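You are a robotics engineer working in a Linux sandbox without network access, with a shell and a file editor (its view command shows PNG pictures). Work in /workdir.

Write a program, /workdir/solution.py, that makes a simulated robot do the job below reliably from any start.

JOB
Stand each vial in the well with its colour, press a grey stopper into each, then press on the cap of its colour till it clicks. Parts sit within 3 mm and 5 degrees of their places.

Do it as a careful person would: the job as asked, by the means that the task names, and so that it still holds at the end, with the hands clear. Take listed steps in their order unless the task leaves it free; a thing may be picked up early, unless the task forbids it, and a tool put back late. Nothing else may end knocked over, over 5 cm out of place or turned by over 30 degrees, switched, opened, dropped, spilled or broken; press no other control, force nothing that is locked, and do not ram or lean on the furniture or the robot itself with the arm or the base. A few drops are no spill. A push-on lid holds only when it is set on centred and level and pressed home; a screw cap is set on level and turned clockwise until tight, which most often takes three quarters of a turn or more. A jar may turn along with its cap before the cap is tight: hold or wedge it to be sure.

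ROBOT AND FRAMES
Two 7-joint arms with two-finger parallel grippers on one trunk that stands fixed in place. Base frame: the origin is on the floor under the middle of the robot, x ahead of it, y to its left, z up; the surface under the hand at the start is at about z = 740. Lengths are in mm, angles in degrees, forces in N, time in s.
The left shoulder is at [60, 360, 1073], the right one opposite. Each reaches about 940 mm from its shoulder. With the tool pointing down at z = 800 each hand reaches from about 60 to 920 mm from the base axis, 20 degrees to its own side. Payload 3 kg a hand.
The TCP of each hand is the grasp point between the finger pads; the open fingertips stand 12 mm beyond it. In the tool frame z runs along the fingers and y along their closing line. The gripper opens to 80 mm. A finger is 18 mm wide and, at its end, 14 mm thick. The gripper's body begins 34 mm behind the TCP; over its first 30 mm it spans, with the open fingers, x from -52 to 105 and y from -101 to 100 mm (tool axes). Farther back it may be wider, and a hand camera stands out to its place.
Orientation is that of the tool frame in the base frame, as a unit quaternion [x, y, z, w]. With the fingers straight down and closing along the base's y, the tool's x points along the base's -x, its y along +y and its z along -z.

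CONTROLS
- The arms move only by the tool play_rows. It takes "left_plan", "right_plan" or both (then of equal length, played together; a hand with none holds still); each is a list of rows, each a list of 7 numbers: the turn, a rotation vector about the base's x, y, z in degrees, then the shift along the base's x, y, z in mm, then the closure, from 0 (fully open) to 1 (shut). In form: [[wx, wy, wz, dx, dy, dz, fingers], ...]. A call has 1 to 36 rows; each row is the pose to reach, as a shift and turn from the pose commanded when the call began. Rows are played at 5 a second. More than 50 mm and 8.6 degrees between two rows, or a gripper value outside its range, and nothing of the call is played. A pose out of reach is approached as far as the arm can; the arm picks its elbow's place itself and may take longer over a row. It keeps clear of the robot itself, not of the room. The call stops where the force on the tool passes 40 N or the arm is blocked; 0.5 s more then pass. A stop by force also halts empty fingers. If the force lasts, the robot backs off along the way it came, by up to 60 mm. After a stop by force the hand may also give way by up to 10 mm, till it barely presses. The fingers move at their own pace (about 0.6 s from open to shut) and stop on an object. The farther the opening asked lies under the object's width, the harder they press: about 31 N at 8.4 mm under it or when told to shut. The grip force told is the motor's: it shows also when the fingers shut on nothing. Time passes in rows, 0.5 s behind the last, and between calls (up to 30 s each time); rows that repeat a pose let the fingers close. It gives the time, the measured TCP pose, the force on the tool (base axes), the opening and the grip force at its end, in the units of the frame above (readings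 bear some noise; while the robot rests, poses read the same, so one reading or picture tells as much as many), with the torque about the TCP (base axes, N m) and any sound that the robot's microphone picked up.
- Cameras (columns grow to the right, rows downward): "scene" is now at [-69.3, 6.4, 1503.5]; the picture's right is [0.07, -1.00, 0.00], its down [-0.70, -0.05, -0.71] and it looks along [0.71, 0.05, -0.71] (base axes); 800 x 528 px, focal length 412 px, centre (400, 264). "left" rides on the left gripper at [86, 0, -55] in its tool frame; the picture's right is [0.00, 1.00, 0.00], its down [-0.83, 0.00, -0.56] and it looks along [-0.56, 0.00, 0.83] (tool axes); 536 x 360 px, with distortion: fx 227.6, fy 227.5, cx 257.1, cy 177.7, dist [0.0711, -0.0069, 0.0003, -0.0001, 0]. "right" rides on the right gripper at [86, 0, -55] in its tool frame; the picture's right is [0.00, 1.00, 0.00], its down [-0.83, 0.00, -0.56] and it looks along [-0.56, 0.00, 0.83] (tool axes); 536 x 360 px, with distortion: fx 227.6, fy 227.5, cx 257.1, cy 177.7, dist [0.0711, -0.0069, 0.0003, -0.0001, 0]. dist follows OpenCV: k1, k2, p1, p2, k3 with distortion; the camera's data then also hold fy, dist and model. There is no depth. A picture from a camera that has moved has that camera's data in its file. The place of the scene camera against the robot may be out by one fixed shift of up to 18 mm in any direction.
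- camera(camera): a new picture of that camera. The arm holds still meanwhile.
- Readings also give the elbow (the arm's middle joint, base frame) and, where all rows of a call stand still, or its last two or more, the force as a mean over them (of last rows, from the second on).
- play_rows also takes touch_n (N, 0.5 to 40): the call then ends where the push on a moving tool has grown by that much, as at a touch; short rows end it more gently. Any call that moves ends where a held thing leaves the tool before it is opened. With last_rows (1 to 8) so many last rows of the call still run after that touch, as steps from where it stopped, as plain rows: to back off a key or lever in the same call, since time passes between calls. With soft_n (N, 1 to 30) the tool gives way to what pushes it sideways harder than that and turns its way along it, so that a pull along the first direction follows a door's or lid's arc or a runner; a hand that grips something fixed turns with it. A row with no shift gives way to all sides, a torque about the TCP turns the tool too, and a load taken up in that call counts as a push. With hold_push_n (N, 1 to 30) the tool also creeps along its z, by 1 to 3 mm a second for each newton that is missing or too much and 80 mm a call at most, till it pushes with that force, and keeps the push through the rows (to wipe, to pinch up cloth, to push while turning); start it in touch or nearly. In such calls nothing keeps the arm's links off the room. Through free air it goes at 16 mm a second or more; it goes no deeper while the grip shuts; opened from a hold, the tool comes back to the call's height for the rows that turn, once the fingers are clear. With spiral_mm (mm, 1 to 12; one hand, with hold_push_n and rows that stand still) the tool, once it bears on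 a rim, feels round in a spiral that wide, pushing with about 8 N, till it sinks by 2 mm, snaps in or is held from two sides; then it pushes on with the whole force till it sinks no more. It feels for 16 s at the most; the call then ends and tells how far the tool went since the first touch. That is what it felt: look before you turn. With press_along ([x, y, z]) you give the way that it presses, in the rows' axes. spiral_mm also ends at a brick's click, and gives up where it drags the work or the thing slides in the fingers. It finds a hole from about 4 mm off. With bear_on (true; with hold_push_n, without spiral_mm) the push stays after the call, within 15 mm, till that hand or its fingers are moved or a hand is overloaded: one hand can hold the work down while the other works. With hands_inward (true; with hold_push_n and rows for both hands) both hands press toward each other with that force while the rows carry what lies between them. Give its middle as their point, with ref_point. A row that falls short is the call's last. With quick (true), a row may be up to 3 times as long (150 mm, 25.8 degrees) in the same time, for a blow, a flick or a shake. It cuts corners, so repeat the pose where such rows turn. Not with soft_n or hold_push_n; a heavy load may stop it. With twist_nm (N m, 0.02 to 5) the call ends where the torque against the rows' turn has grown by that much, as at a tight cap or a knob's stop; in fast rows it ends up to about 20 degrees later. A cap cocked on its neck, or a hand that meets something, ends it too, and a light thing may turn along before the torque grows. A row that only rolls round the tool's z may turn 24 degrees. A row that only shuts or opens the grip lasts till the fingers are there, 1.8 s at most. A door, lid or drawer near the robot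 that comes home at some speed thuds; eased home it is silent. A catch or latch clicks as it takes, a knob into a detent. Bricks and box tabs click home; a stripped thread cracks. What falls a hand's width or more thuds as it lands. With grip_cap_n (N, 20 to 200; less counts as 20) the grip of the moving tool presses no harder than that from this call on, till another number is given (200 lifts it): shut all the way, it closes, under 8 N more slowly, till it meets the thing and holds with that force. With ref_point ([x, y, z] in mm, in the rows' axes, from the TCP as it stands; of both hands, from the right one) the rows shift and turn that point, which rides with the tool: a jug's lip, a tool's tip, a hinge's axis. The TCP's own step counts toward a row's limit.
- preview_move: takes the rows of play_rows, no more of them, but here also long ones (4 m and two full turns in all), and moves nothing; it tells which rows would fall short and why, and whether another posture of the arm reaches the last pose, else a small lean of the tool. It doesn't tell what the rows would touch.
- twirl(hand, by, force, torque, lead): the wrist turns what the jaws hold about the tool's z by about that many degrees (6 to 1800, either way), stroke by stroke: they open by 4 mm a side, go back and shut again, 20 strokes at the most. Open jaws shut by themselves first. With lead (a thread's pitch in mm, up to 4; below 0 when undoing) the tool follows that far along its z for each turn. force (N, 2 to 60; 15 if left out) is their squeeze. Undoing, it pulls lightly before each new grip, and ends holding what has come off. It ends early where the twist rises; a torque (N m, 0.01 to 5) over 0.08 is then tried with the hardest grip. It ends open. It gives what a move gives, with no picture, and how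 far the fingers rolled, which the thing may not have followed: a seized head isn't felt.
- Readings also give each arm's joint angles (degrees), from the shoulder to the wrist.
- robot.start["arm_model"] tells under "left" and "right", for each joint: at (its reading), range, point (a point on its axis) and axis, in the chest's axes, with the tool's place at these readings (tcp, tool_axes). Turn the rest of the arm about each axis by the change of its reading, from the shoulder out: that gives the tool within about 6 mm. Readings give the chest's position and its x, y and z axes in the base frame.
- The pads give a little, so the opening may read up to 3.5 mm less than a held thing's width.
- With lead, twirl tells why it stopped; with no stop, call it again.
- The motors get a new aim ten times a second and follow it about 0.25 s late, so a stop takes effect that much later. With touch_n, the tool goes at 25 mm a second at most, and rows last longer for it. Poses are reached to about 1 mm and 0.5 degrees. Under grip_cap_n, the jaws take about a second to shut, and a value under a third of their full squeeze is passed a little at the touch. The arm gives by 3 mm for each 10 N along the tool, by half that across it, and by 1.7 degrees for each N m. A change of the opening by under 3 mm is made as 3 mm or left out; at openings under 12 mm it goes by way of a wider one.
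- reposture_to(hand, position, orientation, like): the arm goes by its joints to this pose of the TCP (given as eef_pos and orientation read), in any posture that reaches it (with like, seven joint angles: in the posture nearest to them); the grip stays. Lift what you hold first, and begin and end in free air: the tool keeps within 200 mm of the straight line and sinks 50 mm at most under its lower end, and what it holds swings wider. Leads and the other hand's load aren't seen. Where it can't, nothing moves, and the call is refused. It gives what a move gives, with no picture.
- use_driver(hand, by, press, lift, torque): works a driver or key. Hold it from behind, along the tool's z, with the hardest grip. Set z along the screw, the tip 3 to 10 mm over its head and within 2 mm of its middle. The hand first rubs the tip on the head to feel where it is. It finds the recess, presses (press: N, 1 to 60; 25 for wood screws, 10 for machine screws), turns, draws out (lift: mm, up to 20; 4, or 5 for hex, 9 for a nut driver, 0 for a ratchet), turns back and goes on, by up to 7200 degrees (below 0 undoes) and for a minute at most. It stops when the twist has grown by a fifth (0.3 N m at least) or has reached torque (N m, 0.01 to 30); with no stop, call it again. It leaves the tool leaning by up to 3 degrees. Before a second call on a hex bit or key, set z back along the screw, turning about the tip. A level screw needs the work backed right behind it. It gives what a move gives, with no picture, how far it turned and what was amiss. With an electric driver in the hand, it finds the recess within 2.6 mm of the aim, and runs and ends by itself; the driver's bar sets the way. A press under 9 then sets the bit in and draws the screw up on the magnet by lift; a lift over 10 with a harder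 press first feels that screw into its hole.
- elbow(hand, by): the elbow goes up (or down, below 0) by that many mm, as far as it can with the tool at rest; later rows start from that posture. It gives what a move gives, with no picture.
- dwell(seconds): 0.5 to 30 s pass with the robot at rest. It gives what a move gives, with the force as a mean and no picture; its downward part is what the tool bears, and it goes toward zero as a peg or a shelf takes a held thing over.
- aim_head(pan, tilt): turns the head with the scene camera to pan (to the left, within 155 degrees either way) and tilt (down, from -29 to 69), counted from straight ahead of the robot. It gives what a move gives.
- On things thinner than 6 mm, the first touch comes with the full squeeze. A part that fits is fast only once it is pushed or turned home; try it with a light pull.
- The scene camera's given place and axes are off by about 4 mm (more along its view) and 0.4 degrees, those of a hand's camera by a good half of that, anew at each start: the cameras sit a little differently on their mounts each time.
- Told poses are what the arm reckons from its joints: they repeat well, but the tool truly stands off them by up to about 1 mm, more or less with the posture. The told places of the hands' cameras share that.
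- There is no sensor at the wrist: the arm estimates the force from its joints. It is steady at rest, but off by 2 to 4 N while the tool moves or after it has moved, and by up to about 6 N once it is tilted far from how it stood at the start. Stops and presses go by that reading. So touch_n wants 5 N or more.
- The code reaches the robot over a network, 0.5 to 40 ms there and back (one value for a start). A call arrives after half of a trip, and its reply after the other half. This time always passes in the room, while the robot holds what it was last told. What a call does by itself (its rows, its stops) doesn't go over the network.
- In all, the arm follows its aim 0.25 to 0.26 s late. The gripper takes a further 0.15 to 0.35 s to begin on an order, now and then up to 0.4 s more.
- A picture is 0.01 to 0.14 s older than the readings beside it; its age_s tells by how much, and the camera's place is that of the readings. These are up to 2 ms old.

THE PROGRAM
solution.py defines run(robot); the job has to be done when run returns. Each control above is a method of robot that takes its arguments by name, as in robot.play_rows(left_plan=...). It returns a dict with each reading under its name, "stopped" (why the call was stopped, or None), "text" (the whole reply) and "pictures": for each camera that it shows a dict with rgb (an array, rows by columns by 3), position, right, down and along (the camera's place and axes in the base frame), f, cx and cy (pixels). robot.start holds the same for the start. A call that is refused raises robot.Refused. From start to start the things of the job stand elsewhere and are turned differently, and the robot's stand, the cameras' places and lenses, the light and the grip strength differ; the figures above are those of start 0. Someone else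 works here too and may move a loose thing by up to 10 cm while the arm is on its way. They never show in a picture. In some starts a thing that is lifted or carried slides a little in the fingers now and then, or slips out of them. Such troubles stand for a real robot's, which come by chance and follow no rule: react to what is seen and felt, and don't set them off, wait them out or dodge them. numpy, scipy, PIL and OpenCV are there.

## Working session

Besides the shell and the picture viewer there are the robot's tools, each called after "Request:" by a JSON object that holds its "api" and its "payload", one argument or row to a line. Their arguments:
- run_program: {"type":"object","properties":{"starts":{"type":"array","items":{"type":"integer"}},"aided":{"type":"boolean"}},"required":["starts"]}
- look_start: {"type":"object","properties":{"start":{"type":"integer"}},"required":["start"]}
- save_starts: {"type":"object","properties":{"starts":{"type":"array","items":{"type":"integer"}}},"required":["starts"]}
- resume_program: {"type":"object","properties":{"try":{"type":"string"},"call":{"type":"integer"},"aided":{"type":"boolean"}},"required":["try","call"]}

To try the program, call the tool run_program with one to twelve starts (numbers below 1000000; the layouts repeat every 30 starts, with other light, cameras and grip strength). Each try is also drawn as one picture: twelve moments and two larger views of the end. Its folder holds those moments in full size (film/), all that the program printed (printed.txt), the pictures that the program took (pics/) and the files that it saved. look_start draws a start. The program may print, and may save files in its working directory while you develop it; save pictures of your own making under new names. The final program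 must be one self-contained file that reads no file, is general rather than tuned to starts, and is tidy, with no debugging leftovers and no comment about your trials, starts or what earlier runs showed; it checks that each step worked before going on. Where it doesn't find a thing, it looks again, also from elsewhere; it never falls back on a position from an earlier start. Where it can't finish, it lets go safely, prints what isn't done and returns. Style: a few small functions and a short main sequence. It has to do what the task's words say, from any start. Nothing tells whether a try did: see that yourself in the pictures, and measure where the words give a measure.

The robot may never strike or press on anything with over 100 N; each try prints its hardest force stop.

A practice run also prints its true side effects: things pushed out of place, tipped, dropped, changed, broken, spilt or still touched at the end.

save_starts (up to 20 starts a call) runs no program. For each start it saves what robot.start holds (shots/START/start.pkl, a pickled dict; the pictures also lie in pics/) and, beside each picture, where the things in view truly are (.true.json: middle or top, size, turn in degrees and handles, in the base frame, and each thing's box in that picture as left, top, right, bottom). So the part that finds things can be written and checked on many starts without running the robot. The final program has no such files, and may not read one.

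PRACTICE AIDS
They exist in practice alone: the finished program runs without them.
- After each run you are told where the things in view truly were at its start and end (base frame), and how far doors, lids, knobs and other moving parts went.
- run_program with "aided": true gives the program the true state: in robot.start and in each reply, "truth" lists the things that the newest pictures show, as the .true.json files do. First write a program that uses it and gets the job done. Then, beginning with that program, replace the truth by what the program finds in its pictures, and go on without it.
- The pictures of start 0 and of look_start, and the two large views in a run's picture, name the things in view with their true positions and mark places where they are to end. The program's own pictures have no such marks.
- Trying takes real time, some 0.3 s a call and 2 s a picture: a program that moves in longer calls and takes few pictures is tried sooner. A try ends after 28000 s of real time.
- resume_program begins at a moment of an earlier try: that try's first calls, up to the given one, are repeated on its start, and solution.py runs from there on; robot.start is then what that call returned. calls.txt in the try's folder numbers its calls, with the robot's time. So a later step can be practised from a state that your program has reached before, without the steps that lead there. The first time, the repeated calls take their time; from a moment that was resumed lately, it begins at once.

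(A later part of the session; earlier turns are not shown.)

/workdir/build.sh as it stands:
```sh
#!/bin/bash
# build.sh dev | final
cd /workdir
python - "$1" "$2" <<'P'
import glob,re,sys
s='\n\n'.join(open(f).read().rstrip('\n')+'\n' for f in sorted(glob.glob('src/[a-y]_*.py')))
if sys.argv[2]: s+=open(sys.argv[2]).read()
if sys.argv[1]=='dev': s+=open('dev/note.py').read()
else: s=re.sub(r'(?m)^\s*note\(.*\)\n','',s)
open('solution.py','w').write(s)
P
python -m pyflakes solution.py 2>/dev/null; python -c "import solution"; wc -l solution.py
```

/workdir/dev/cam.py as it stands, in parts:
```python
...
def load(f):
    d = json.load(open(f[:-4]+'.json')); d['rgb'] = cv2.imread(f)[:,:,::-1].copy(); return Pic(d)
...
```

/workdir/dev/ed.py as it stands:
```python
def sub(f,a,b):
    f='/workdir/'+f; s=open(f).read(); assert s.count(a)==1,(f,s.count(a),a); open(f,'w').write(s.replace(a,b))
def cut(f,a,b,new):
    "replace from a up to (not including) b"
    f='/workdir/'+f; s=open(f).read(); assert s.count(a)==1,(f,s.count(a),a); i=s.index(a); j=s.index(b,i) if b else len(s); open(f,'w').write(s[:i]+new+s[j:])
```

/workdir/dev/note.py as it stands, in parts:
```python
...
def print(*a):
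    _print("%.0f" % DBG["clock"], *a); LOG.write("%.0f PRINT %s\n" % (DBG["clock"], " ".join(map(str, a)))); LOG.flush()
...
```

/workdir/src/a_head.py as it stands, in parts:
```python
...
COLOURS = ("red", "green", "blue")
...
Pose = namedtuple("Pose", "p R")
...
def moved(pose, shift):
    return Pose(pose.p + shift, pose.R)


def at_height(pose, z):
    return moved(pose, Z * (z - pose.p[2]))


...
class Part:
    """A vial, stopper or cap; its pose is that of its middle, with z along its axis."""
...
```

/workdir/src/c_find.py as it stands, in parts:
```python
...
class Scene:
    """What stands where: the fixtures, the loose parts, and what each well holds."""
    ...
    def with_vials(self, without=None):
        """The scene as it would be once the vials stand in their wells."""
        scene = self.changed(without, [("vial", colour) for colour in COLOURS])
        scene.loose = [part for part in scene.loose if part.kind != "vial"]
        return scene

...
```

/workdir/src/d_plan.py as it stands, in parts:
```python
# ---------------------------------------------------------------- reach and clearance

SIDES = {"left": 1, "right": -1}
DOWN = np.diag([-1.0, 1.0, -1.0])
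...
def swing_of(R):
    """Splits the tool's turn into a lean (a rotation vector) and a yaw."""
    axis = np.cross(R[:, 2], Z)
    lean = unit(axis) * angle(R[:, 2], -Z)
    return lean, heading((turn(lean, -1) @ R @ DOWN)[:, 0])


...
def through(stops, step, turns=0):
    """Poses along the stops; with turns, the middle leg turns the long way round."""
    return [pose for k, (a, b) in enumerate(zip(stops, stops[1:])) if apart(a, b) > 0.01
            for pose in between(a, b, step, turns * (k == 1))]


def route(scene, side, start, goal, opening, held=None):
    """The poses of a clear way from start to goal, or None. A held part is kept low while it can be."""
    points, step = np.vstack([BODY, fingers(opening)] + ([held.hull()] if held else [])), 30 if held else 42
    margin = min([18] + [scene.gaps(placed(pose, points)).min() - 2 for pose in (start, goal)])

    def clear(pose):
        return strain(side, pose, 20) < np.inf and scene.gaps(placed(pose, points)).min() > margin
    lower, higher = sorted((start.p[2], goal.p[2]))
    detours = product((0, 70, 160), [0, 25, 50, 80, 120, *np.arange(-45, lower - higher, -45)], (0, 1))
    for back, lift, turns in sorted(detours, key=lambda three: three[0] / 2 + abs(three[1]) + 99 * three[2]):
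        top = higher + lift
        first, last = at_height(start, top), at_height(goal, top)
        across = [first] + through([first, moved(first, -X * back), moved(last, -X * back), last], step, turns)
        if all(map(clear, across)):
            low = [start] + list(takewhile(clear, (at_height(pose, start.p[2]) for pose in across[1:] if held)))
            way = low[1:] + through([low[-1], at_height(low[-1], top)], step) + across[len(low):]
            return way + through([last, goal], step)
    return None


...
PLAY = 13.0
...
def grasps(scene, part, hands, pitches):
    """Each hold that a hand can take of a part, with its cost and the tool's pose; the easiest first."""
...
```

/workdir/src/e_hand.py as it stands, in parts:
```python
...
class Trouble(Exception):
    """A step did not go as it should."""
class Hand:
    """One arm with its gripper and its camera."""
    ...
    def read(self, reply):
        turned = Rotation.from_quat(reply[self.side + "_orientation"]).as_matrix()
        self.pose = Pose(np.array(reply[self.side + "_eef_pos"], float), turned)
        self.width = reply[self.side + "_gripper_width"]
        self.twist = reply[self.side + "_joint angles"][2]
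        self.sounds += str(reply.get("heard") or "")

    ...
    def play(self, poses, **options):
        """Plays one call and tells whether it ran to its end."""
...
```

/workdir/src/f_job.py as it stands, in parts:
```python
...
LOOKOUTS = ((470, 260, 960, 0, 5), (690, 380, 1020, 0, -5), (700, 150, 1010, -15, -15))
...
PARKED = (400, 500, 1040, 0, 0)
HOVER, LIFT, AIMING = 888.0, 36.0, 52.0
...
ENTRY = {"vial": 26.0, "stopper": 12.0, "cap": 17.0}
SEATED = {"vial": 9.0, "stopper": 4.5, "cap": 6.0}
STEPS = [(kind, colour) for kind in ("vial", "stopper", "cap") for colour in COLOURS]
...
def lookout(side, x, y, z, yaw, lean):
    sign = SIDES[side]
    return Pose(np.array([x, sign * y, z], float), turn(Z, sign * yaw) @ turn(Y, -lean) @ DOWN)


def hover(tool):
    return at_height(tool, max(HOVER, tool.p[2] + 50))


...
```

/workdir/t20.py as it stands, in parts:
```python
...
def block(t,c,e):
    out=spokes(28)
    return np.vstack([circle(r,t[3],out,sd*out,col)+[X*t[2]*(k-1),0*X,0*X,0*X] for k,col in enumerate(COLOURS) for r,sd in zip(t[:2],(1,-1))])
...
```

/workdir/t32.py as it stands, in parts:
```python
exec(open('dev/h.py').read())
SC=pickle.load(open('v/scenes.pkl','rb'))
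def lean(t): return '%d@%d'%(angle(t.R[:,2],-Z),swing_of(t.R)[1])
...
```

```bash
cd /workdir; cat > stat.sh <<'E'
#!/bin/bash
for d in /workdir/runs/$1*; do f=$d/notes.txt; echo "$(basename $d) spiral $(grep -c spiral_mm $f) press2 $(grep -c "touch_n': 34" $f) slid $(grep -cE 'SLID|SWUNG' $f) elbow $(grep -c elbow $f) stage $(grep " plan " $f | grep -cvE "(802|848\.5|850\.5) *\.? *\] t0") left $(grep insert $f | awk '{print $6}' | uniq | tr '\n' ' ')"; done
E
chmod +x stat.sh; ./stat.sh 014; ./stat.sh 015; tail -8 runs/015_start8/notes.txt | cut -c1-200; grep -hE "SLID|SWUNG" runs/01[45]*/notes.txt | cut -c1-200
```

```text
014_start10 spiral 1 press2 0 slid 0 elbow 3 stage 2 left -0.4 -0.3 0.7 2.2 1.2 2.0 9.0 -1.8 -1.4 0.1 
014_start14 spiral 0 press2 0 slid 0 elbow 3 stage 2 left -0.0 -0.4 0.2 2.2 0.8 1.6 -1.2 -0.9 -1.0 
014_start19 spiral 0 press2 0 slid 0 elbow 2 stage 6 left 0.1 0.4 3.2 2.6 -1.0 -0.7 -0.4 
014_start2 spiral 0 press2 1 slid 2 elbow 3 stage 2 left -0.5 -0.3 -0.4 1.8 1.7 -1.0 -1.6 -1.5 -1.1 
014_start21 spiral 0 press2 1 slid 0 elbow 3 stage 3 left -0.2 -0.5 -0.9 2.4 1.9 1.1 -1.8 -1.4 -0.8 
014_start23 spiral 0 press2 1 slid 0 elbow 2 stage 1 left -1.0 0.3 -0.5 0.4 2.2 2.1 -0.2 -0.8 0.4 
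014_start4 spiral 0 press2 0 slid 0 elbow 2 stage 2 left 0.0 0.3 -0.5 3.8 4.3 2.8 4.5 -1.0 -1.2 
014_start6 spiral 0 press2 0 slid 0 elbow 4 stage 2 left 0.4 -0.2 0.0 0.8 2.0 0.7 -1.3 -1.0 -1.2 
015_start0 spiral 0 press2 0 slid 0 elbow 0 stage 2 left -0.4 2.2 1.9 1.5 3.6 4.3 -1.3 
015_start1 spiral 1 press2 0 slid 0 elbow 1 stage 1 left 0.7 0.0 0.9 4.4 2.8 1.5 -0.0 -0.7 10.0 -0.2 
015_start11 spiral 0 press2 0 slid 2 elbow 1 stage 1 left -0.4 -0.1 -0.2 1.6 0.8 -1.0 1.4 4.1 
015_start12 spiral 0 press2 0 slid 0 elbow 0 stage 1 left 0.2 0.1 2.8 2.1 1.5 -1.2 -1.1 -1.0 
015_start13 spiral 0 press2 0 slid 0 elbow 1 stage 2 left 0.2 -0.4 0.3 1.6 1.4 1.2 -1.3 -1.4 -0.6 
015_start16 spiral 0 press2 0 slid 0 elbow 1 stage 1 left 0.1 0.6 0.1 2.2 2.4 2.2 -0.1 -0.4 -1.0 
015_start17 spiral 0 press2 0 slid 0 elbow 1 stage 2 left -0.0 -1.3 -0.4 2.6 2.9 1.8 -1.0 -1.4 -0.9 
015_start18 spiral 0 press2 0 slid 0 elbow 1 stage 1 left -0.5 -1.4 -2.0 2.5 3.2 2.3 -1.2 -0.9 -1.0 
015_start20 spiral 0 press2 0 slid 0 elbow 2 stage 1 left 0.1 0.2 -0.3 2.6 3.8 2.2 4.7 -0.4 -1.1 
015_start22 spiral 0 press2 0 slid 0 elbow 1 stage 1 left 0.2 0.5 -0.3 2.7 0.3 -0.4 -1.4 -1.3 -1.2 
015_start8 spiral 0 press2 0 slid 0 elbow 1 stage 2 left -0.7 -0.0 0.3 2.3 1.0 0.3 -1.0 4.1 -1.9 
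015_start9 spiral 0 press2 0 slid 0 elbow 2 stage 1 left -0.3 0.1 -0.2 2.5 0.5 1.2 -0.7 -1.9 -1.1 
337 play r n2 [711.   93.8 857.7] l0 y15 w52.9 off[0.2 0.3 1. ] F[0.2 0.7 0.4] j[32 64  5 48 -5 68 22]   
338 play r n1 [711.1  93.6 879.1] l0 y15 w52.9 off[ 0.1 -0.2 -0.6] F[-0.2  0.5  0.3] j[32 62  5 48 -5 70 21]   
339 play r n2 [711.2  93.9 878.8] l0 y15 w0.0 off[ 0.1  0.3 -0.3] F[0.5 1.6 1.1] j[32 62  5 48 -5 69 21]   
340 play r n1 [711.8  92.8 876.8] l0 y15 w0.0 off[ 0.2 -0.4  0.6] F[0.  0.5 1.6] j[32 63  5 48 -5 69 21]   
346 play r n23 [711.5  92.9 876.7] l0 y15 w0.0 off[-0.3  0.1 -0.1] F[0.7 0.3 0. ] j[32 63  5 48 -5 69 21] {'touch_n': 26, 'last_rows': 2}  
346 play r n1 [711.8  92.9 895. ] l0 y15 w0.0 off[ 0.3  0.  -1. ] F[ 0.6 -0.3  0.7] j[32 62  5 48 -5 71 21]   
346 PRINT The hands are not parked: the right hand has no clear way.
346 PRINT END
77 held red vial [ 0.1 -0.   0.7] a0.0 0.22 | [0.9 0.  5.4] a0.0 0.80 | [0.3 0.1 7. ] a0.9 0.78 SLID err [-0.  -1.6 -0.9] t0
219 held grey stopper [-0.  -1.  -1.4] a0.0 0.08 | [0.  0.1 5.2] a0.0 0.54 SLID err [ 0.4 -1.1 -0.4] t1
112 held green vial [-0.   0.4  0. ] a0.0 0.27 | [-0.   0.1  4.6] a0.0 0.76 | [ 5.  -0.8 -5.2] a-1.6 0.63 SLID err [-0.3  0.4 -0.6] t0
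210 held grey stopper [-0.  -2.2  0. ] a0.0 0.22 | [-0.7  0.   4. ] a0.0 0.57 SLID err [ 0.4 -0.1 -0.4] t0
```

View /workdir/runs/015_start8/film.png

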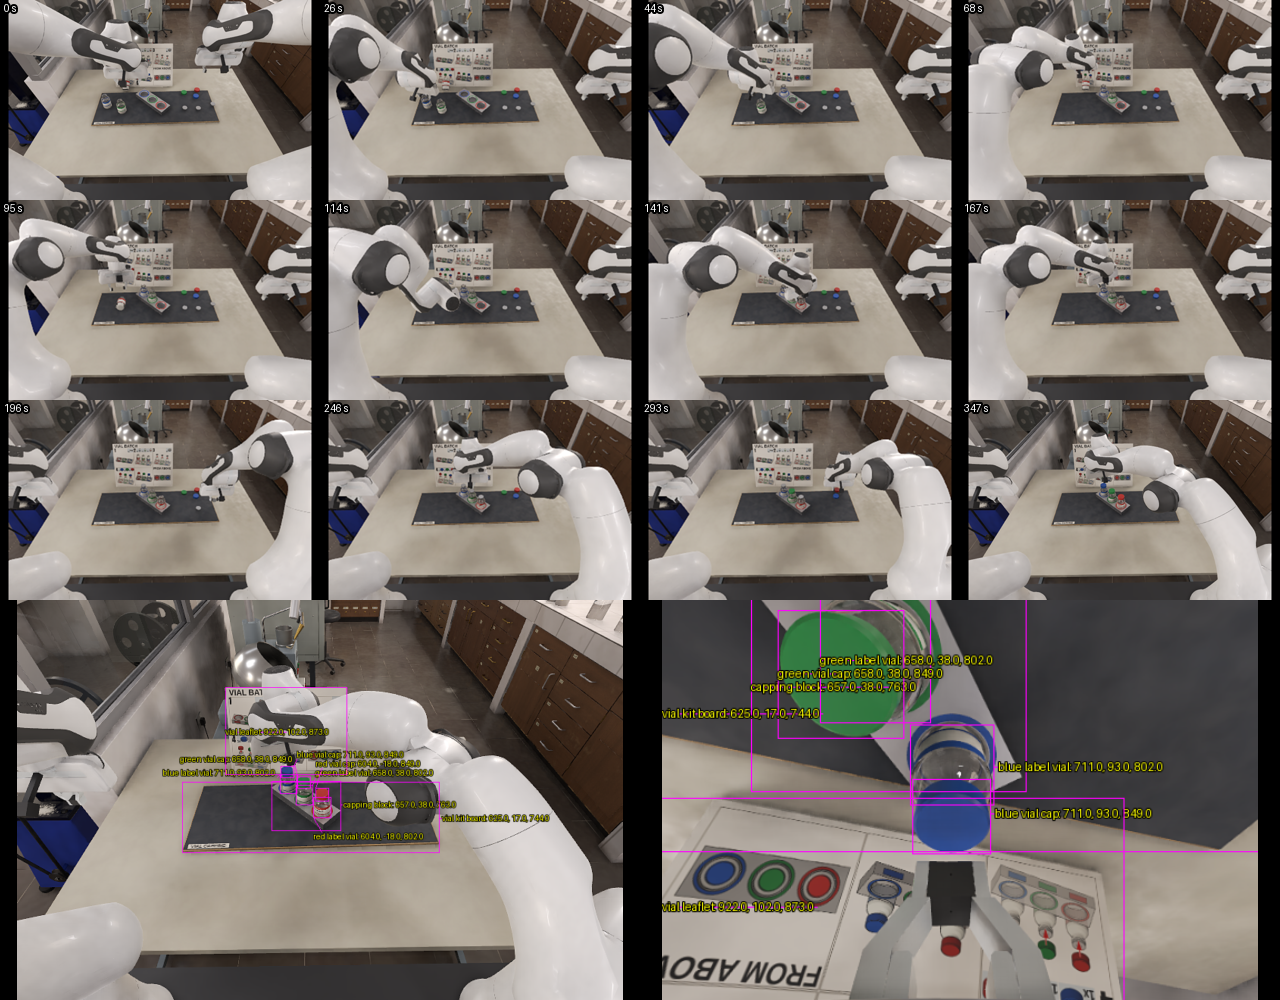

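```bash
cd /workdir && python - <<'E'
exec(open('dev/ed.py').read())
cut('src/d_plan.py','    lower, higher = sorted(','\n\n# ------','''    def length(detour):
        back, lift, sloped, turns = detour
        return back / 2 + lift + 60 * sloped + 99 * turns
    for back, lift, sloped, turns in sorted(product((0, 70, 160), (0, 25, 50, 80, 120), (0, 1), (0, 1)), key=length):
        top = max(start.p[2], goal.p[2])
        first, last = (at_height(pose, (pose.p[2] if sloped else top) + lift) for pose in (start, goal))
        across = [first] + through([first, moved(first, -X * back), moved(last, -X * back), last], step, turns)
        if all(map(clear, across)):
            low = [start] + list(takewhile(clear, (at_height(pose, start.p[2]) for pose in across[1:] if held)))
            way = low[1:] + through([low[-1], across[len(low) - 1]], step) + across[len(low):]
            return way + through([last, goal], step)
    return None
''')
sub('src/d_plan.py','''margin
    def length''','''margin

    def length''')
sub('src/f_job.py','"stopper": 4.5','"stopper": 5.5')
E
cat > t33.py <<'E'
exec(open('dev/h.py').read())
SC=pickle.load(open('v/scenes.pkl','rb'))
# every fitting pose must have a way to and from the parked and lookout poses
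for s in range(30):
    b,l,k,parts=SC[s]; S=Scene(Pose(*b),Pose(*l),Pose(*k)); S.loose=[Part(a,c,Pose(*p)) for a,c,p in parts]
    hands={sd:lookout(sd,*PARKED) for sd in SIDES}; bad=[]; n=0
    for part in S.loose:
        S2=S if part.kind=='vial' else S.with_vials()
        tools=[(h,hover(t),S2) for c,h,t in grasps(S2,part,hands,range(-150,151,10) if part.tilt>5 else range(-30,31,10))[:2]]
        seat=S.seat(part.kind,part.colour if part.kind!='stopper' else COLOURS[S.loose.index(part)%3])
        tools+=[(h,at_height(t,HOVER+8),S.with_vials()) for c,h,t in grasps(S2,seat,hands,range(-30,31,10))[:3]]
        for h,t,sc in tools:
            for place in (PARKED,LOOKOUTS[0],LOOKOUTS[2]):
                n+=1
                if route(sc,h.side,t,lookout(h.side,*place),h.width+PLAY) is None or route(sc,h.side,lookout(h.side,*place),t,h.width+PLAY) is None: bad.append((str(part),h.side,t.p.round(),round(swing_of(t.R)[1]),place[0]))
    print(s,n,bad,flush=True)
E
python t33.py
```

```text
0 132 []
1 135 []
2 135 []
3 135 []
4 129 []
5 135 []
6 135 []
7 132 []
8 135 []
9 135 []
10 129 []
11 135 []
12 135 []
13 135 []
14 129 []
15 135 []
16 135 []
17 135 []
18 132 []
19 135 []
20 135 []
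21 135 []
22 135 []
23 135 []
24 132 []
25 135 []
26 135 []
27 135 []
28 135 []
29 135 []
```

```bash
cd /workdir && ./build.sh dev && cp solution.py v/good_016.py; cat dev/exp2.py
```

```text
1344 solution.py

_aim = Cell.aim
RNG = np.random.default_rng(1)
def aim(self, hand, kind, colour):
    seat = _aim(self, hand, kind, colour)
    off = turn(Z, RNG.uniform(0, 360)) @ X * {"red": 2.0, "green": 3.0, "blue": 4.0}[colour]
    note("inject", off)
    return seat.at(moved(seat.pose, off))
Cell.aim = aim
```

Request:
{"api": "run_program", "payload": {
  "starts": [3,5,7,15,24,25,26,27,28,29,38,36],
  "aided": true
}}

```text
start 3: the program ran to its end; ended at 413 s after 218 calls; force stops 0; side effects: none; picture: runs/016_start3/film.png
truly, at the start (base frame, mm): capping block middle [675.0, -25.0, 763.0], turned -90.0 degrees; red label vial middle [868.0, 148.0, 785.0], turned 43.0 degrees; green label vial middle [639.0, 176.0, 796.0], turned -75.0 degrees; blue label vial middle [700.0, 302.0, 796.0], turned -136.0 degrees; vial stopper middle [735.0, -288.0, 755.0], turned -162.0 degrees; vial stopper middle [624.0, -345.0, 755.0], turned -77.0 degrees; vial stopper middle [615.0, -402.0, 755.0], turned -23.0 degrees; red vial cap middle [820.0, -347.0, 755.0], turned -159.0 degrees; green vial cap middle [784.0, -58.0, 756.0], turned 26.0 degrees; blue vial cap middle [724.0, -363.0, 756.0], turned 141.0 degrees; vial kit board middle [675.0, -25.0, 744.0], turned -90.0 degrees
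truly, at the end (base frame, mm): capping block middle [675.0, -25.0, 763.0], turned -90.0 degrees; red label vial middle [675.0, 53.0, 802.0], turned 49.0 degrees; green label vial middle [675.0, -24.0, 802.0], turned -75.0 degrees; blue label vial middle [675.0, -102.0, 802.0], turned -135.0 degrees; red vial cap middle [675.0, 53.0, 849.0], turned -42.0 degrees; green vial cap middle [675.0, -24.0, 849.0], turned 25.0 degrees; blue vial cap middle [675.0, -102.0, 849.0], turned 140.0 degrees
164 Looking again: the fingers did not close on the grey stopper.
413 END

start 5: the program ran to its end; ended at 360 s after 178 calls; force stops 0; side effects: none; picture: runs/016_start5/film.png
truly, at the start (base frame, mm): capping block middle [623.0, 142.0, 763.0], turned 95.0 degrees; red label vial middle [748.0, -8.0, 796.0], turned -17.0 degrees; green label vial middle [592.0, 419.0, 796.0], turned -114.0 degrees; blue label vial middle [702.0, 362.0, 796.0], turned 74.0 degrees; vial stopper middle [573.0, -67.0, 755.0], turned 109.0 degrees; vial stopper middle [637.0, -166.0, 755.0], turned 0.0 degrees; vial stopper middle [710.0, -280.0, 755.0], turned -174.0 degrees; red vial cap middle [615.0, -228.0, 756.0], turned -81.0 degrees; green vial cap middle [742.0, 86.0, 756.0], turned 45.0 degrees; blue vial cap middle [692.0, -159.0, 756.0], turned 15.0 degrees; vial kit board middle [614.0, 87.0, 744.0], turned -93.0 degrees
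truly, at the end (base frame, mm): capping block middle [624.0, 142.0, 763.0], turned 95.0 degrees; red label vial middle [630.0, 64.0, 802.0], turned -18.0 degrees; green label vial middle [624.0, 141.0, 802.0], turned -113.0 degrees; blue label vial middle [617.0, 220.0, 802.0], turned 74.0 degrees; vial stopper middle [624.0, 141.0, 847.0], turned -170.0 degrees; red vial cap middle [630.0, 64.0, 849.0], turned -93.0 degrees; green vial cap middle [624.0, 141.0, 849.0], turned 30.0 degrees; blue vial cap middle [617.0, 220.0, 849.0], turned -45.0 degrees
194 Looking again: the fingers did not close on the grey stopper.
360 END

start 7: the program ran to its end; ended at 311 s after 158 calls; force stops 0; side effects: none; picture: runs/016_start7/film.png
truly, at the start (base frame, mm): capping block middle [690.0, 69.0, 763.0], turned -94.0 degrees; red label vial middle [817.0, 228.0, 796.0], turned 79.0 degrees; green label vial middle [673.0, 312.0, 796.0], turned 179.0 degrees; blue label vial middle [805.0, 418.0, 796.0], turned -7.0 degrees; vial stopper middle [721.0, -256.0, 755.0], turned 100.0 degrees; vial stopper middle [647.0, -268.0, 755.0], turned -54.0 degrees; vial stopper middle [776.0, -169.0, 755.0], turned 88.0 degrees; red vial cap middle [792.0, -300.0, 756.0], turned -31.0 degrees; green vial cap middle [795.0, 13.0, 756.0], turned 49.0 degrees; blue vial cap middle [718.0, -175.0, 756.0], turned -94.0 degrees; vial kit board middle [690.0, 69.0, 744.0], turned -94.0 degrees
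truly, at the end (base frame, mm): capping block middle [691.0, 70.0, 763.0], turned -94.0 degrees; red label vial middle [696.0, 148.0, 802.0], turned 80.0 degrees; green label vial middle [691.0, 70.0, 802.0], turned 179.0 degrees; blue label vial middle [685.0, -8.0, 802.0], turned -6.0 degrees; vial stopper middle [691.0, 70.0, 847.0], turned 101.0 degrees; red vial cap middle [696.0, 148.0, 849.0], turned -122.0 degrees; green vial cap middle [691.0, 70.0, 849.0], turned 79.0 degrees; blue vial cap middle [685.0, -8.0, 849.0], turned -93.0 degrees
311 END

start 15: the program ran to its end; ended at 305 s after 154 calls; force stops 0; side effects: none; picture: runs/016_start15/film.png
truly, at the start (base frame, mm): capping block middle [637.0, -23.0, 763.0], turned 124.0 degrees; red label vial middle [657.0, 223.0, 796.0], turned -68.0 degrees; green label vial middle [596.0, 393.0, 796.0], turned -59.0 degrees; blue label vial middle [732.0, 323.0, 796.0], turned -30.0 degrees; vial stopper middle [634.0, -237.0, 755.0], turned 96.0 degrees; vial stopper middle [645.0, -323.0, 755.0], turned 44.0 degrees; vial stopper middle [584.0, -319.0, 755.0], turned -4.0 degrees; red vial cap middle [724.0, -262.0, 756.0], turned -66.0 degrees; green vial cap middle [764.0, 160.0, 756.0], turned 88.0 degrees; blue vial cap middle [686.0, -204.0, 756.0], turned -89.0 degrees; vial kit board middle [639.0, 37.0, 744.0], turned -89.0 degrees; vial leaflet middle [931.0, 71.0, 873.0], turned -91.0 degrees
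truly, at the end (base frame, mm): capping block middle [637.0, -23.0, 763.0], turned 124.0 degrees; red label vial middle [681.0, -87.0, 802.0], turned -68.0 degrees; green label vial middle [637.0, -22.0, 802.0], turned -59.0 degrees; blue label vial middle [594.0, 42.0, 802.0], turned -29.0 degrees; vial stopper middle [681.0, -87.0, 847.0], turned 97.0 degrees; vial stopper middle [637.0, -22.0, 847.0], turned 44.0 degrees; vial stopper middle [594.0, 42.0, 847.0], turned -4.0 degrees; red vial cap middle [681.0, -87.0, 849.0], turned -66.0 degrees; green vial cap middle [637.0, -22.0, 849.0], turned 88.0 degrees; blue vial cap middle [594.0, 42.0, 849.0], turned -74.0 degrees
305 END

start 24: the program ran to its end; ended at 372 s after 191 calls; force stops 0; side effects: none; picture: runs/016_start24/film.png
truly, at the start (base frame, mm): capping block middle [675.0, 75.0, 763.0], turned -90.0 degrees; red label vial middle [800.0, 146.0, 796.0], turned -167.0 degrees; green label vial middle [618.0, 402.0, 796.0], turned 75.0 degrees; blue label vial middle [814.0, 417.0, 796.0], turned 15.0 degrees; vial stopper middle [698.0, -161.0, 755.0], turned 108.0 degrees; vial stopper middle [658.0, -87.0, 755.0], turned -33.0 degrees; vial stopper middle [624.0, -257.0, 755.0], turned -136.0 degrees; red vial cap middle [699.0, -315.0, 754.0], turned 142.0 degrees; green vial cap middle [791.0, 28.0, 756.0], turned 10.0 degrees; blue vial cap middle [777.0, -171.0, 756.0], turned -17.0 degrees; vial kit board middle [675.0, 75.0, 744.0], turned -90.0 degrees; vial leaflet middle [967.0, 147.0, 873.0], turned -96.0 degrees
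truly, at the end (base frame, mm): capping block middle [675.0, 75.0, 763.0], turned -90.0 degrees; red label vial middle [676.0, 153.0, 802.0], turned -167.0 degrees; green label vial middle [676.0, 74.0, 802.0], turned 76.0 degrees; blue label vial middle [675.0, -2.0, 802.0], turned 15.0 degrees; vial stopper middle [676.0, 153.0, 847.0], turned 48.0 degrees; red vial cap middle [676.0, 153.0, 849.0], turned 75.0 degrees; green vial cap middle [676.0, 74.0, 849.0], turned 41.0 degrees; blue vial cap middle [675.0, -2.0, 849.0], turned -16.0 degrees
314 Looking again: the red cap slipped out of the fingers.
372 END

start 25: the program ran to its end; ended at 465 s after 240 calls; force stops 0; side effects: none; picture: runs/016_start25/film.png
truly, at the start (base frame, mm): capping block middle [613.0, 78.0, 763.0], turned 0.0 degrees; red label vial middle [748.0, -17.0, 796.0], turned -99.0 degrees; green label vial middle [636.0, 263.0, 796.0], turned -84.0 degrees; blue label vial middle [575.0, 350.0, 796.0], turned 163.0 degrees; vial stopper middle [684.0, -247.0, 755.0], turned 149.0 degrees; vial stopper middle [582.0, -394.0, 752.0], turned 70.0 degrees; vial stopper middle [614.0, -319.0, 755.0], turned -78.0 degrees; red vial cap middle [760.0, -301.0, 754.0], turned 41.0 degrees; green vial cap middle [630.0, -138.0, 756.0], turned -67.0 degrees; blue vial cap middle [679.0, -394.0, 756.0], turned 45.0 degrees; vial kit board middle [616.0, -9.0, 744.0], turned -91.0 degrees; vial leaflet middle [933.0, -17.0, 873.0], turned -87.0 degrees
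truly, at the end (base frame, mm): capping block middle [613.0, 78.0, 763.0], turned 0.0 degrees; red label vial middle [536.0, 78.0, 802.0], turned -99.0 degrees; green label vial middle [613.0, 78.0, 802.0], turned -83.0 degrees; blue label vial middle [690.0, 79.0, 802.0], turned 165.0 degrees; vial stopper middle [690.0, 79.0, 847.0], turned 158.0 degrees; red vial cap middle [536.0, 78.0, 849.0], turned 45.0 degrees; green vial cap middle [613.0, 78.0, 849.0], turned -69.0 degrees; blue vial cap middle [690.0, 79.0, 849.0], turned 112.0 degrees
88 Looking again: the blue vial slipped out of the fingers.
409 Looking again: the blue cap slipped out of the fingers.
465 END

start 26: the program ran to its end; ended at 315 s after 159 calls; force stops 0; side effects: none; picture: runs/016_start26/film.png
truly, at the start (base frame, mm): capping block middle [693.0, -124.0, 763.0], turned -50.0 degrees; red label vial middle [762.0, 61.0, 796.0], turned -126.0 degrees; green label vial middle [647.0, 143.0, 796.0], turned 57.0 degrees; blue label vial middle [744.0, 238.0, 796.0], turned 23.0 degrees; vial stopper middle [708.0, -452.0, 755.0], turned -170.0 degrees; vial stopper middle [703.0, -384.0, 755.0], turned 179.0 degrees; vial stopper middle [794.0, -357.0, 755.0], turned 165.0 degrees; red vial cap middle [776.0, -447.0, 756.0], turned -55.0 degrees; green vial cap middle [750.0, -285.0, 756.0], turned 2.0 degrees; blue vial cap middle [647.0, -283.0, 756.0], turned -5.0 degrees; vial kit board middle [679.0, -109.0, 744.0], turned -91.0 degrees
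truly, at the end (base frame, mm): capping block middle [694.0, -123.0, 763.0], turned -50.0 degrees; red label vial middle [644.0, -64.0, 802.0], turned -126.0 degrees; green label vial middle [693.0, -124.0, 802.0], turned 58.0 degrees; blue label vial middle [744.0, -183.0, 802.0], turned 83.0 degrees; vial stopper middle [644.0, -64.0, 847.0], turned 178.0 degrees; vial stopper middle [744.0, -183.0, 847.0], turned 166.0 degrees; red vial cap middle [644.0, -64.0, 849.0], turned -55.0 degrees; green vial cap middle [693.0, -124.0, 849.0], turned 1.0 degrees; blue vial cap middle [744.0, -183.0, 849.0], turned -4.0 degrees
316 END

start 27: the program ran to its end; ended at 364 s after 185 calls; force stops 0; side effects: none; picture: runs/016_start27/film.png
truly, at the start (base frame, mm): capping block middle [697.0, 57.0, 763.0], turned -120.0 degrees; red label vial middle [754.0, 244.0, 796.0], turned 15.0 degrees; green label vial middle [620.0, 282.0, 796.0], turned 46.0 degrees; blue label vial middle [599.0, 370.0, 796.0], turned -70.0 degrees; vial stopper middle [608.0, -166.0, 755.0], turned -67.0 degrees; vial stopper middle [570.0, -347.0, 752.0], turned -114.0 degrees; vial stopper middle [595.0, -282.0, 755.0], turned 80.0 degrees; red vial cap middle [675.0, -296.0, 756.0], turned -43.0 degrees; green vial cap middle [776.0, -120.0, 753.0], turned -82.0 degrees; blue vial cap middle [672.0, -202.0, 756.0], turned -89.0 degrees; vial kit board middle [622.0, 39.0, 744.0], turned -89.0 degrees
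truly, at the end (base frame, mm): capping block middle [697.0, 57.0, 763.0], turned -120.0 degrees; red label vial middle [737.0, 124.0, 802.0], turned 16.0 degrees; green label vial middle [697.0, 57.0, 802.0], turned 46.0 degrees; blue label vial middle [658.0, -9.0, 802.0], turned -70.0 degrees; vial stopper middle [697.0, 57.0, 847.0], turned -68.0 degrees; vial stopper middle [737.0, 124.0, 847.0], turned -160.0 degrees; vial stopper middle [658.0, -9.0, 847.0], turned 80.0 degrees; red vial cap middle [737.0, 124.0, 849.0], turned -88.0 degrees; green vial cap middle [697.0, 57.0, 849.0], turned 38.0 degrees; blue vial cap middle [658.0, -9.0, 849.0], turned -89.0 degrees
364 END

start 28: the program ran to its end; ended at 330 s after 173 calls; force stops 0; side effects: none; picture: runs/016_start28/film.png
truly, at the start (base frame, mm): capping block middle [720.0, -125.0, 763.0], turned -168.0 degrees; red label vial middle [755.0, 107.0, 796.0], turned 44.0 degrees; green label vial middle [758.0, 297.0, 796.0], turned -8.0 degrees; blue label vial middle [621.0, 264.0, 796.0], turned 173.0 degrees; vial stopper middle [631.0, -396.0, 755.0], turned -95.0 degrees; vial stopper middle [629.0, -328.0, 755.0], turned 149.0 degrees; vial stopper middle [822.0, -297.0, 751.0], turned -49.0 degrees; red vial cap middle [793.0, -377.0, 756.0], turned -65.0 degrees; green vial cap middle [728.0, -19.0, 756.0], turned 120.0 degrees; blue vial cap middle [785.0, -452.0, 756.0], turned -146.0 degrees; vial kit board middle [675.0, -75.0, 744.0], turned -90.0 degrees
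truly, at the end (base frame, mm): capping block middle [720.0, -125.0, 763.0], turned -168.0 degrees; red label vial middle [797.0, -109.0, 802.0], turned 104.0 degrees; green label vial middle [721.0, -125.0, 802.0], turned 7.0 degrees; blue label vial middle [644.0, -141.0, 802.0], turned 173.0 degrees; vial stopper middle [721.0, -125.0, 847.0], turned -95.0 degrees; vial stopper middle [644.0, -141.0, 847.0], turned 149.0 degrees; vial stopper middle [797.0, -109.0, 847.0], turned 55.0 degrees; red vial cap middle [797.0, -109.0, 849.0], turned -66.0 degrees; green vial cap middle [721.0, -125.0, 849.0], turned 134.0 degrees; blue vial cap middle [644.0, -141.0, 849.0], turned -146.0 degrees
330 END

start 29: the program ran to its end; ended at 374 s after 193 calls; force stops 0; side effects: none; picture: runs/016_start29/film.png
truly, at the start (base frame, mm): capping block middle [664.0, -29.0, 763.0], turned -92.0 degrees; red label vial middle [773.0, 59.0, 796.0], turned -3.0 degrees; green label vial middle [745.0, 241.0, 796.0], turned -75.0 degrees; blue label vial middle [720.0, 420.0, 764.0], turned -6.0 degrees; vial stopper middle [637.0, -194.0, 755.0], turned 166.0 degrees; vial stopper middle [743.0, -408.0, 755.0], turned 127.0 degrees; vial stopper middle [622.0, -341.0, 755.0], turned 178.0 degrees; red vial cap middle [781.0, -263.0, 756.0], turned 91.0 degrees; green vial cap middle [755.0, -10.0, 756.0], turned -24.0 degrees; blue vial cap middle [761.0, -330.0, 756.0], turned 125.0 degrees; vial kit board middle [664.0, -29.0, 744.0], turned -92.0 degrees
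truly, at the end (base frame, mm): capping block middle [664.0, -29.0, 763.0], turned -92.0 degrees; red label vial middle [667.0, 50.0, 802.0], turned -3.0 degrees; green label vial middle [664.0, -28.0, 802.0], turned -75.0 degrees; blue label vial middle [662.0, -107.0, 802.0], turned -130.0 degrees; vial stopper middle [664.0, -28.0, 847.0], turned 170.0 degrees; vial stopper middle [667.0, 50.0, 847.0], turned 127.0 degrees; red vial cap middle [667.0, 50.0, 849.0], turned 92.0 degrees; green vial cap middle [664.0, -28.0, 850.0], turned -53.0 degrees; blue vial cap middle [663.0, -107.0, 850.0], turned 125.0 degrees
184 Looking again: the fingers did not close on the grey stopper.
374 END

start 38: the program ran to its end; ended at 399 s after 209 calls; force stops 0; side effects: none; picture: runs/016_start38/film.png
truly, at the start (base frame, mm): capping block middle [657.0, 38.0, 763.0], turned 46.0 degrees; red label vial middle [811.0, 230.0, 787.0], turned -140.0 degrees; green label vial middle [582.0, 226.0, 796.0], turned 15.0 degrees; blue label vial middle [626.0, 327.0, 796.0], turned 39.0 degrees; vial stopper middle [597.0, -170.0, 755.0], turned 34.0 degrees; vial stopper middle [627.0, -356.0, 755.0], turned -8.0 degrees; vial stopper middle [593.0, -255.0, 755.0], turned 40.0 degrees; red vial cap middle [769.0, -279.0, 756.0], turned 18.0 degrees; green vial cap middle [742.0, -182.0, 756.0], turned 137.0 degrees; blue vial cap middle [704.0, -259.0, 756.0], turned -168.0 degrees; vial kit board middle [625.0, 17.0, 744.0], turned -89.0 degrees
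truly, at the end (base frame, mm): capping block middle [657.0, 38.0, 763.0], turned 46.0 degrees; red label vial middle [604.0, -19.0, 802.0], turned -124.0 degrees; green label vial middle [658.0, 38.0, 802.0], turned 15.0 degrees; blue label vial middle [712.0, 94.0, 802.0], turned 38.0 degrees; vial stopper middle [712.0, 94.0, 847.0], turned 39.0 degrees; red vial cap middle [604.0, -19.0, 849.0], turned 18.0 degrees; green vial cap middle [658.0, 38.0, 849.0], turned 136.0 degrees; blue vial cap middle [712.0, 94.0, 849.0], turned -137.0 degrees
161 Looking again: the grey stopper slipped out of the fingers.
399 END

start 36: the program ran to its end; ended at 364 s after 185 calls; force stops 0; side effects: none; picture: runs/016_start36/film.png
truly, at the start (base frame, mm): capping block middle [797.0, -84.0, 763.0], turned -91.0 degrees; red label vial middle [660.0, -40.0, 796.0], turned -8.0 degrees; green label vial middle [771.0, 461.0, 764.0], turned -179.0 degrees; blue label vial middle [644.0, 308.0, 796.0], turned 46.0 degrees; vial stopper middle [623.0, 33.0, 755.0], turned -87.0 degrees; vial stopper middle [672.0, -350.0, 755.0], turned -2.0 degrees; vial stopper middle [619.0, -245.0, 755.0], turned -111.0 degrees; red vial cap middle [753.0, -245.0, 756.0], turned -50.0 degrees; green vial cap middle [726.0, 80.0, 756.0], turned 41.0 degrees; blue vial cap middle [777.0, -333.0, 756.0], turned 166.0 degrees; vial kit board middle [670.0, 8.0, 744.0], turned -90.0 degrees
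truly, at the end (base frame, mm): capping block middle [798.0, -83.0, 763.0], turned -91.0 degrees; red label vial middle [799.0, -5.0, 802.0], turned -23.0 degrees; green label vial middle [798.0, -83.0, 802.0], turned -148.0 degrees; blue label vial middle [797.0, -161.0, 802.0], turned 109.0 degrees; red vial cap middle [799.0, -5.0, 849.0], turned -109.0 degrees; green vial cap middle [798.0, -83.0, 849.0], turned 46.0 degrees; blue vial cap middle [797.0, -161.0, 849.0], turned 165.0 degrees
364 END
```

```bash
cd /workdir && ./stat.sh 016 && cat > dev/exp3.py <<'E'

_travel = Hand.travel
RNG = None
DROPS = Counter()
def travel(self, scene, goal):
    global RNG
    RNG = RNG or np.random.default_rng(int(abs(scene.block.p[0]) * 1000))
    if self.held and DROPS[self.held.kind] < {"vial": 1, "stopper": 2, "cap": 2}[self.held.kind] and RNG.random() < 0.7:
        way = route(scene, self.side, self.pose, goal, max(self.width, self.opening), self.held)
        if way and 5 < len(way) < 30 and goal.p[2] > 880:
            DROPS[self.held.kind] += 1
            k = int(RNG.uniform(0.45, 1.0) * len(way))
            rows = self.rows(way[:k + 1])
            for row in rows[max(k - 2, 0):]: row[6] = float(np.clip(1 - (self.width + 8) / 80, 0, 1))
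            self.read(self.robot.play_rows(**{self.side + "_plan": rows}))
            part, self.held, self.opening = self.held, None, self.width + 8
            self.play([self.pose] * 3)
            raise Trouble(f"DROP {part} at {self.pose.p.round()} row {k}/{len(way)}")
    _travel(self, scene, goal)
Hand.travel = travel
PATIENCE = 5
E
./build.sh dev dev/exp3.py
```

```text
016_start15 spiral 0 press2 0 slid 0 elbow 0 stage 0 left 0.4 -0.5 -0.2 2.8 1.9 0.0 0.4 -0.7 -0.8 
016_start24 spiral 0 press2 0 slid 0 elbow 1 stage 1 left -0.6 -0.1 -0.2 1.8 2.3 -0.0 -1.6 -1.8 
016_start25 spiral 0 press2 0 slid 0 elbow 0 stage 3 left -0.8 -1.8 1.8 0.3 1.0 -1.4 -0.8 -1.2 
016_start26 spiral 0 press2 0 slid 0 elbow 1 stage 0 left -0.3 -0.9 -0.3 0.5 0.3 1.2 -2.0 -1.5 -1.3 
016_start27 spiral 0 press2 0 slid 0 elbow 0 stage 2 left 0.7 0.0 -0.5 1.0 0.3 1.2 -0.8 -1.0 -0.7 
016_start28 spiral 0 press2 0 slid 0 elbow 3 stage 1 left -0.8 -0.1 -2.0 1.1 2.4 3.7 0.4 -0.6 
016_start29 spiral 0 press2 0 slid 0 elbow 2 stage 1 left -0.0 0.5 1.5 1.8 1.6 -1.3 -1.2 -1.0 
016_start3 spiral 0 press2 0 slid 0 elbow 2 stage 3 left 0.3 0.2 0.1 2.2 1.2 1.4 -1.1 -0.9 
016_start36 spiral 0 press2 0 slid 0 elbow 4 stage 2 left 0.3 0.5 0.1 1.3 1.8 1.0 -0.3 -1.1 -0.5 
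016_start38 spiral 0 press2 0 slid 0 elbow 3 stage 2 left -0.6 -0.5 -0.2 1.5 0.8 1.4 -0.7 -1.0 -0.9 
016_start5 spiral 0 press2 0 slid 0 elbow 2 stage 0 left -0.1 -0.4 -0.7 2.3 1.4 3.1 5.2 -0.2 -0.8 
016_start7 spiral 0 press2 0 slid 0 elbow 1 stage 0 left 0.9 -0.8 0.6 3.5 3.7 0.7 -1.0 -1.8 -1.1 
1365 solution.py
```

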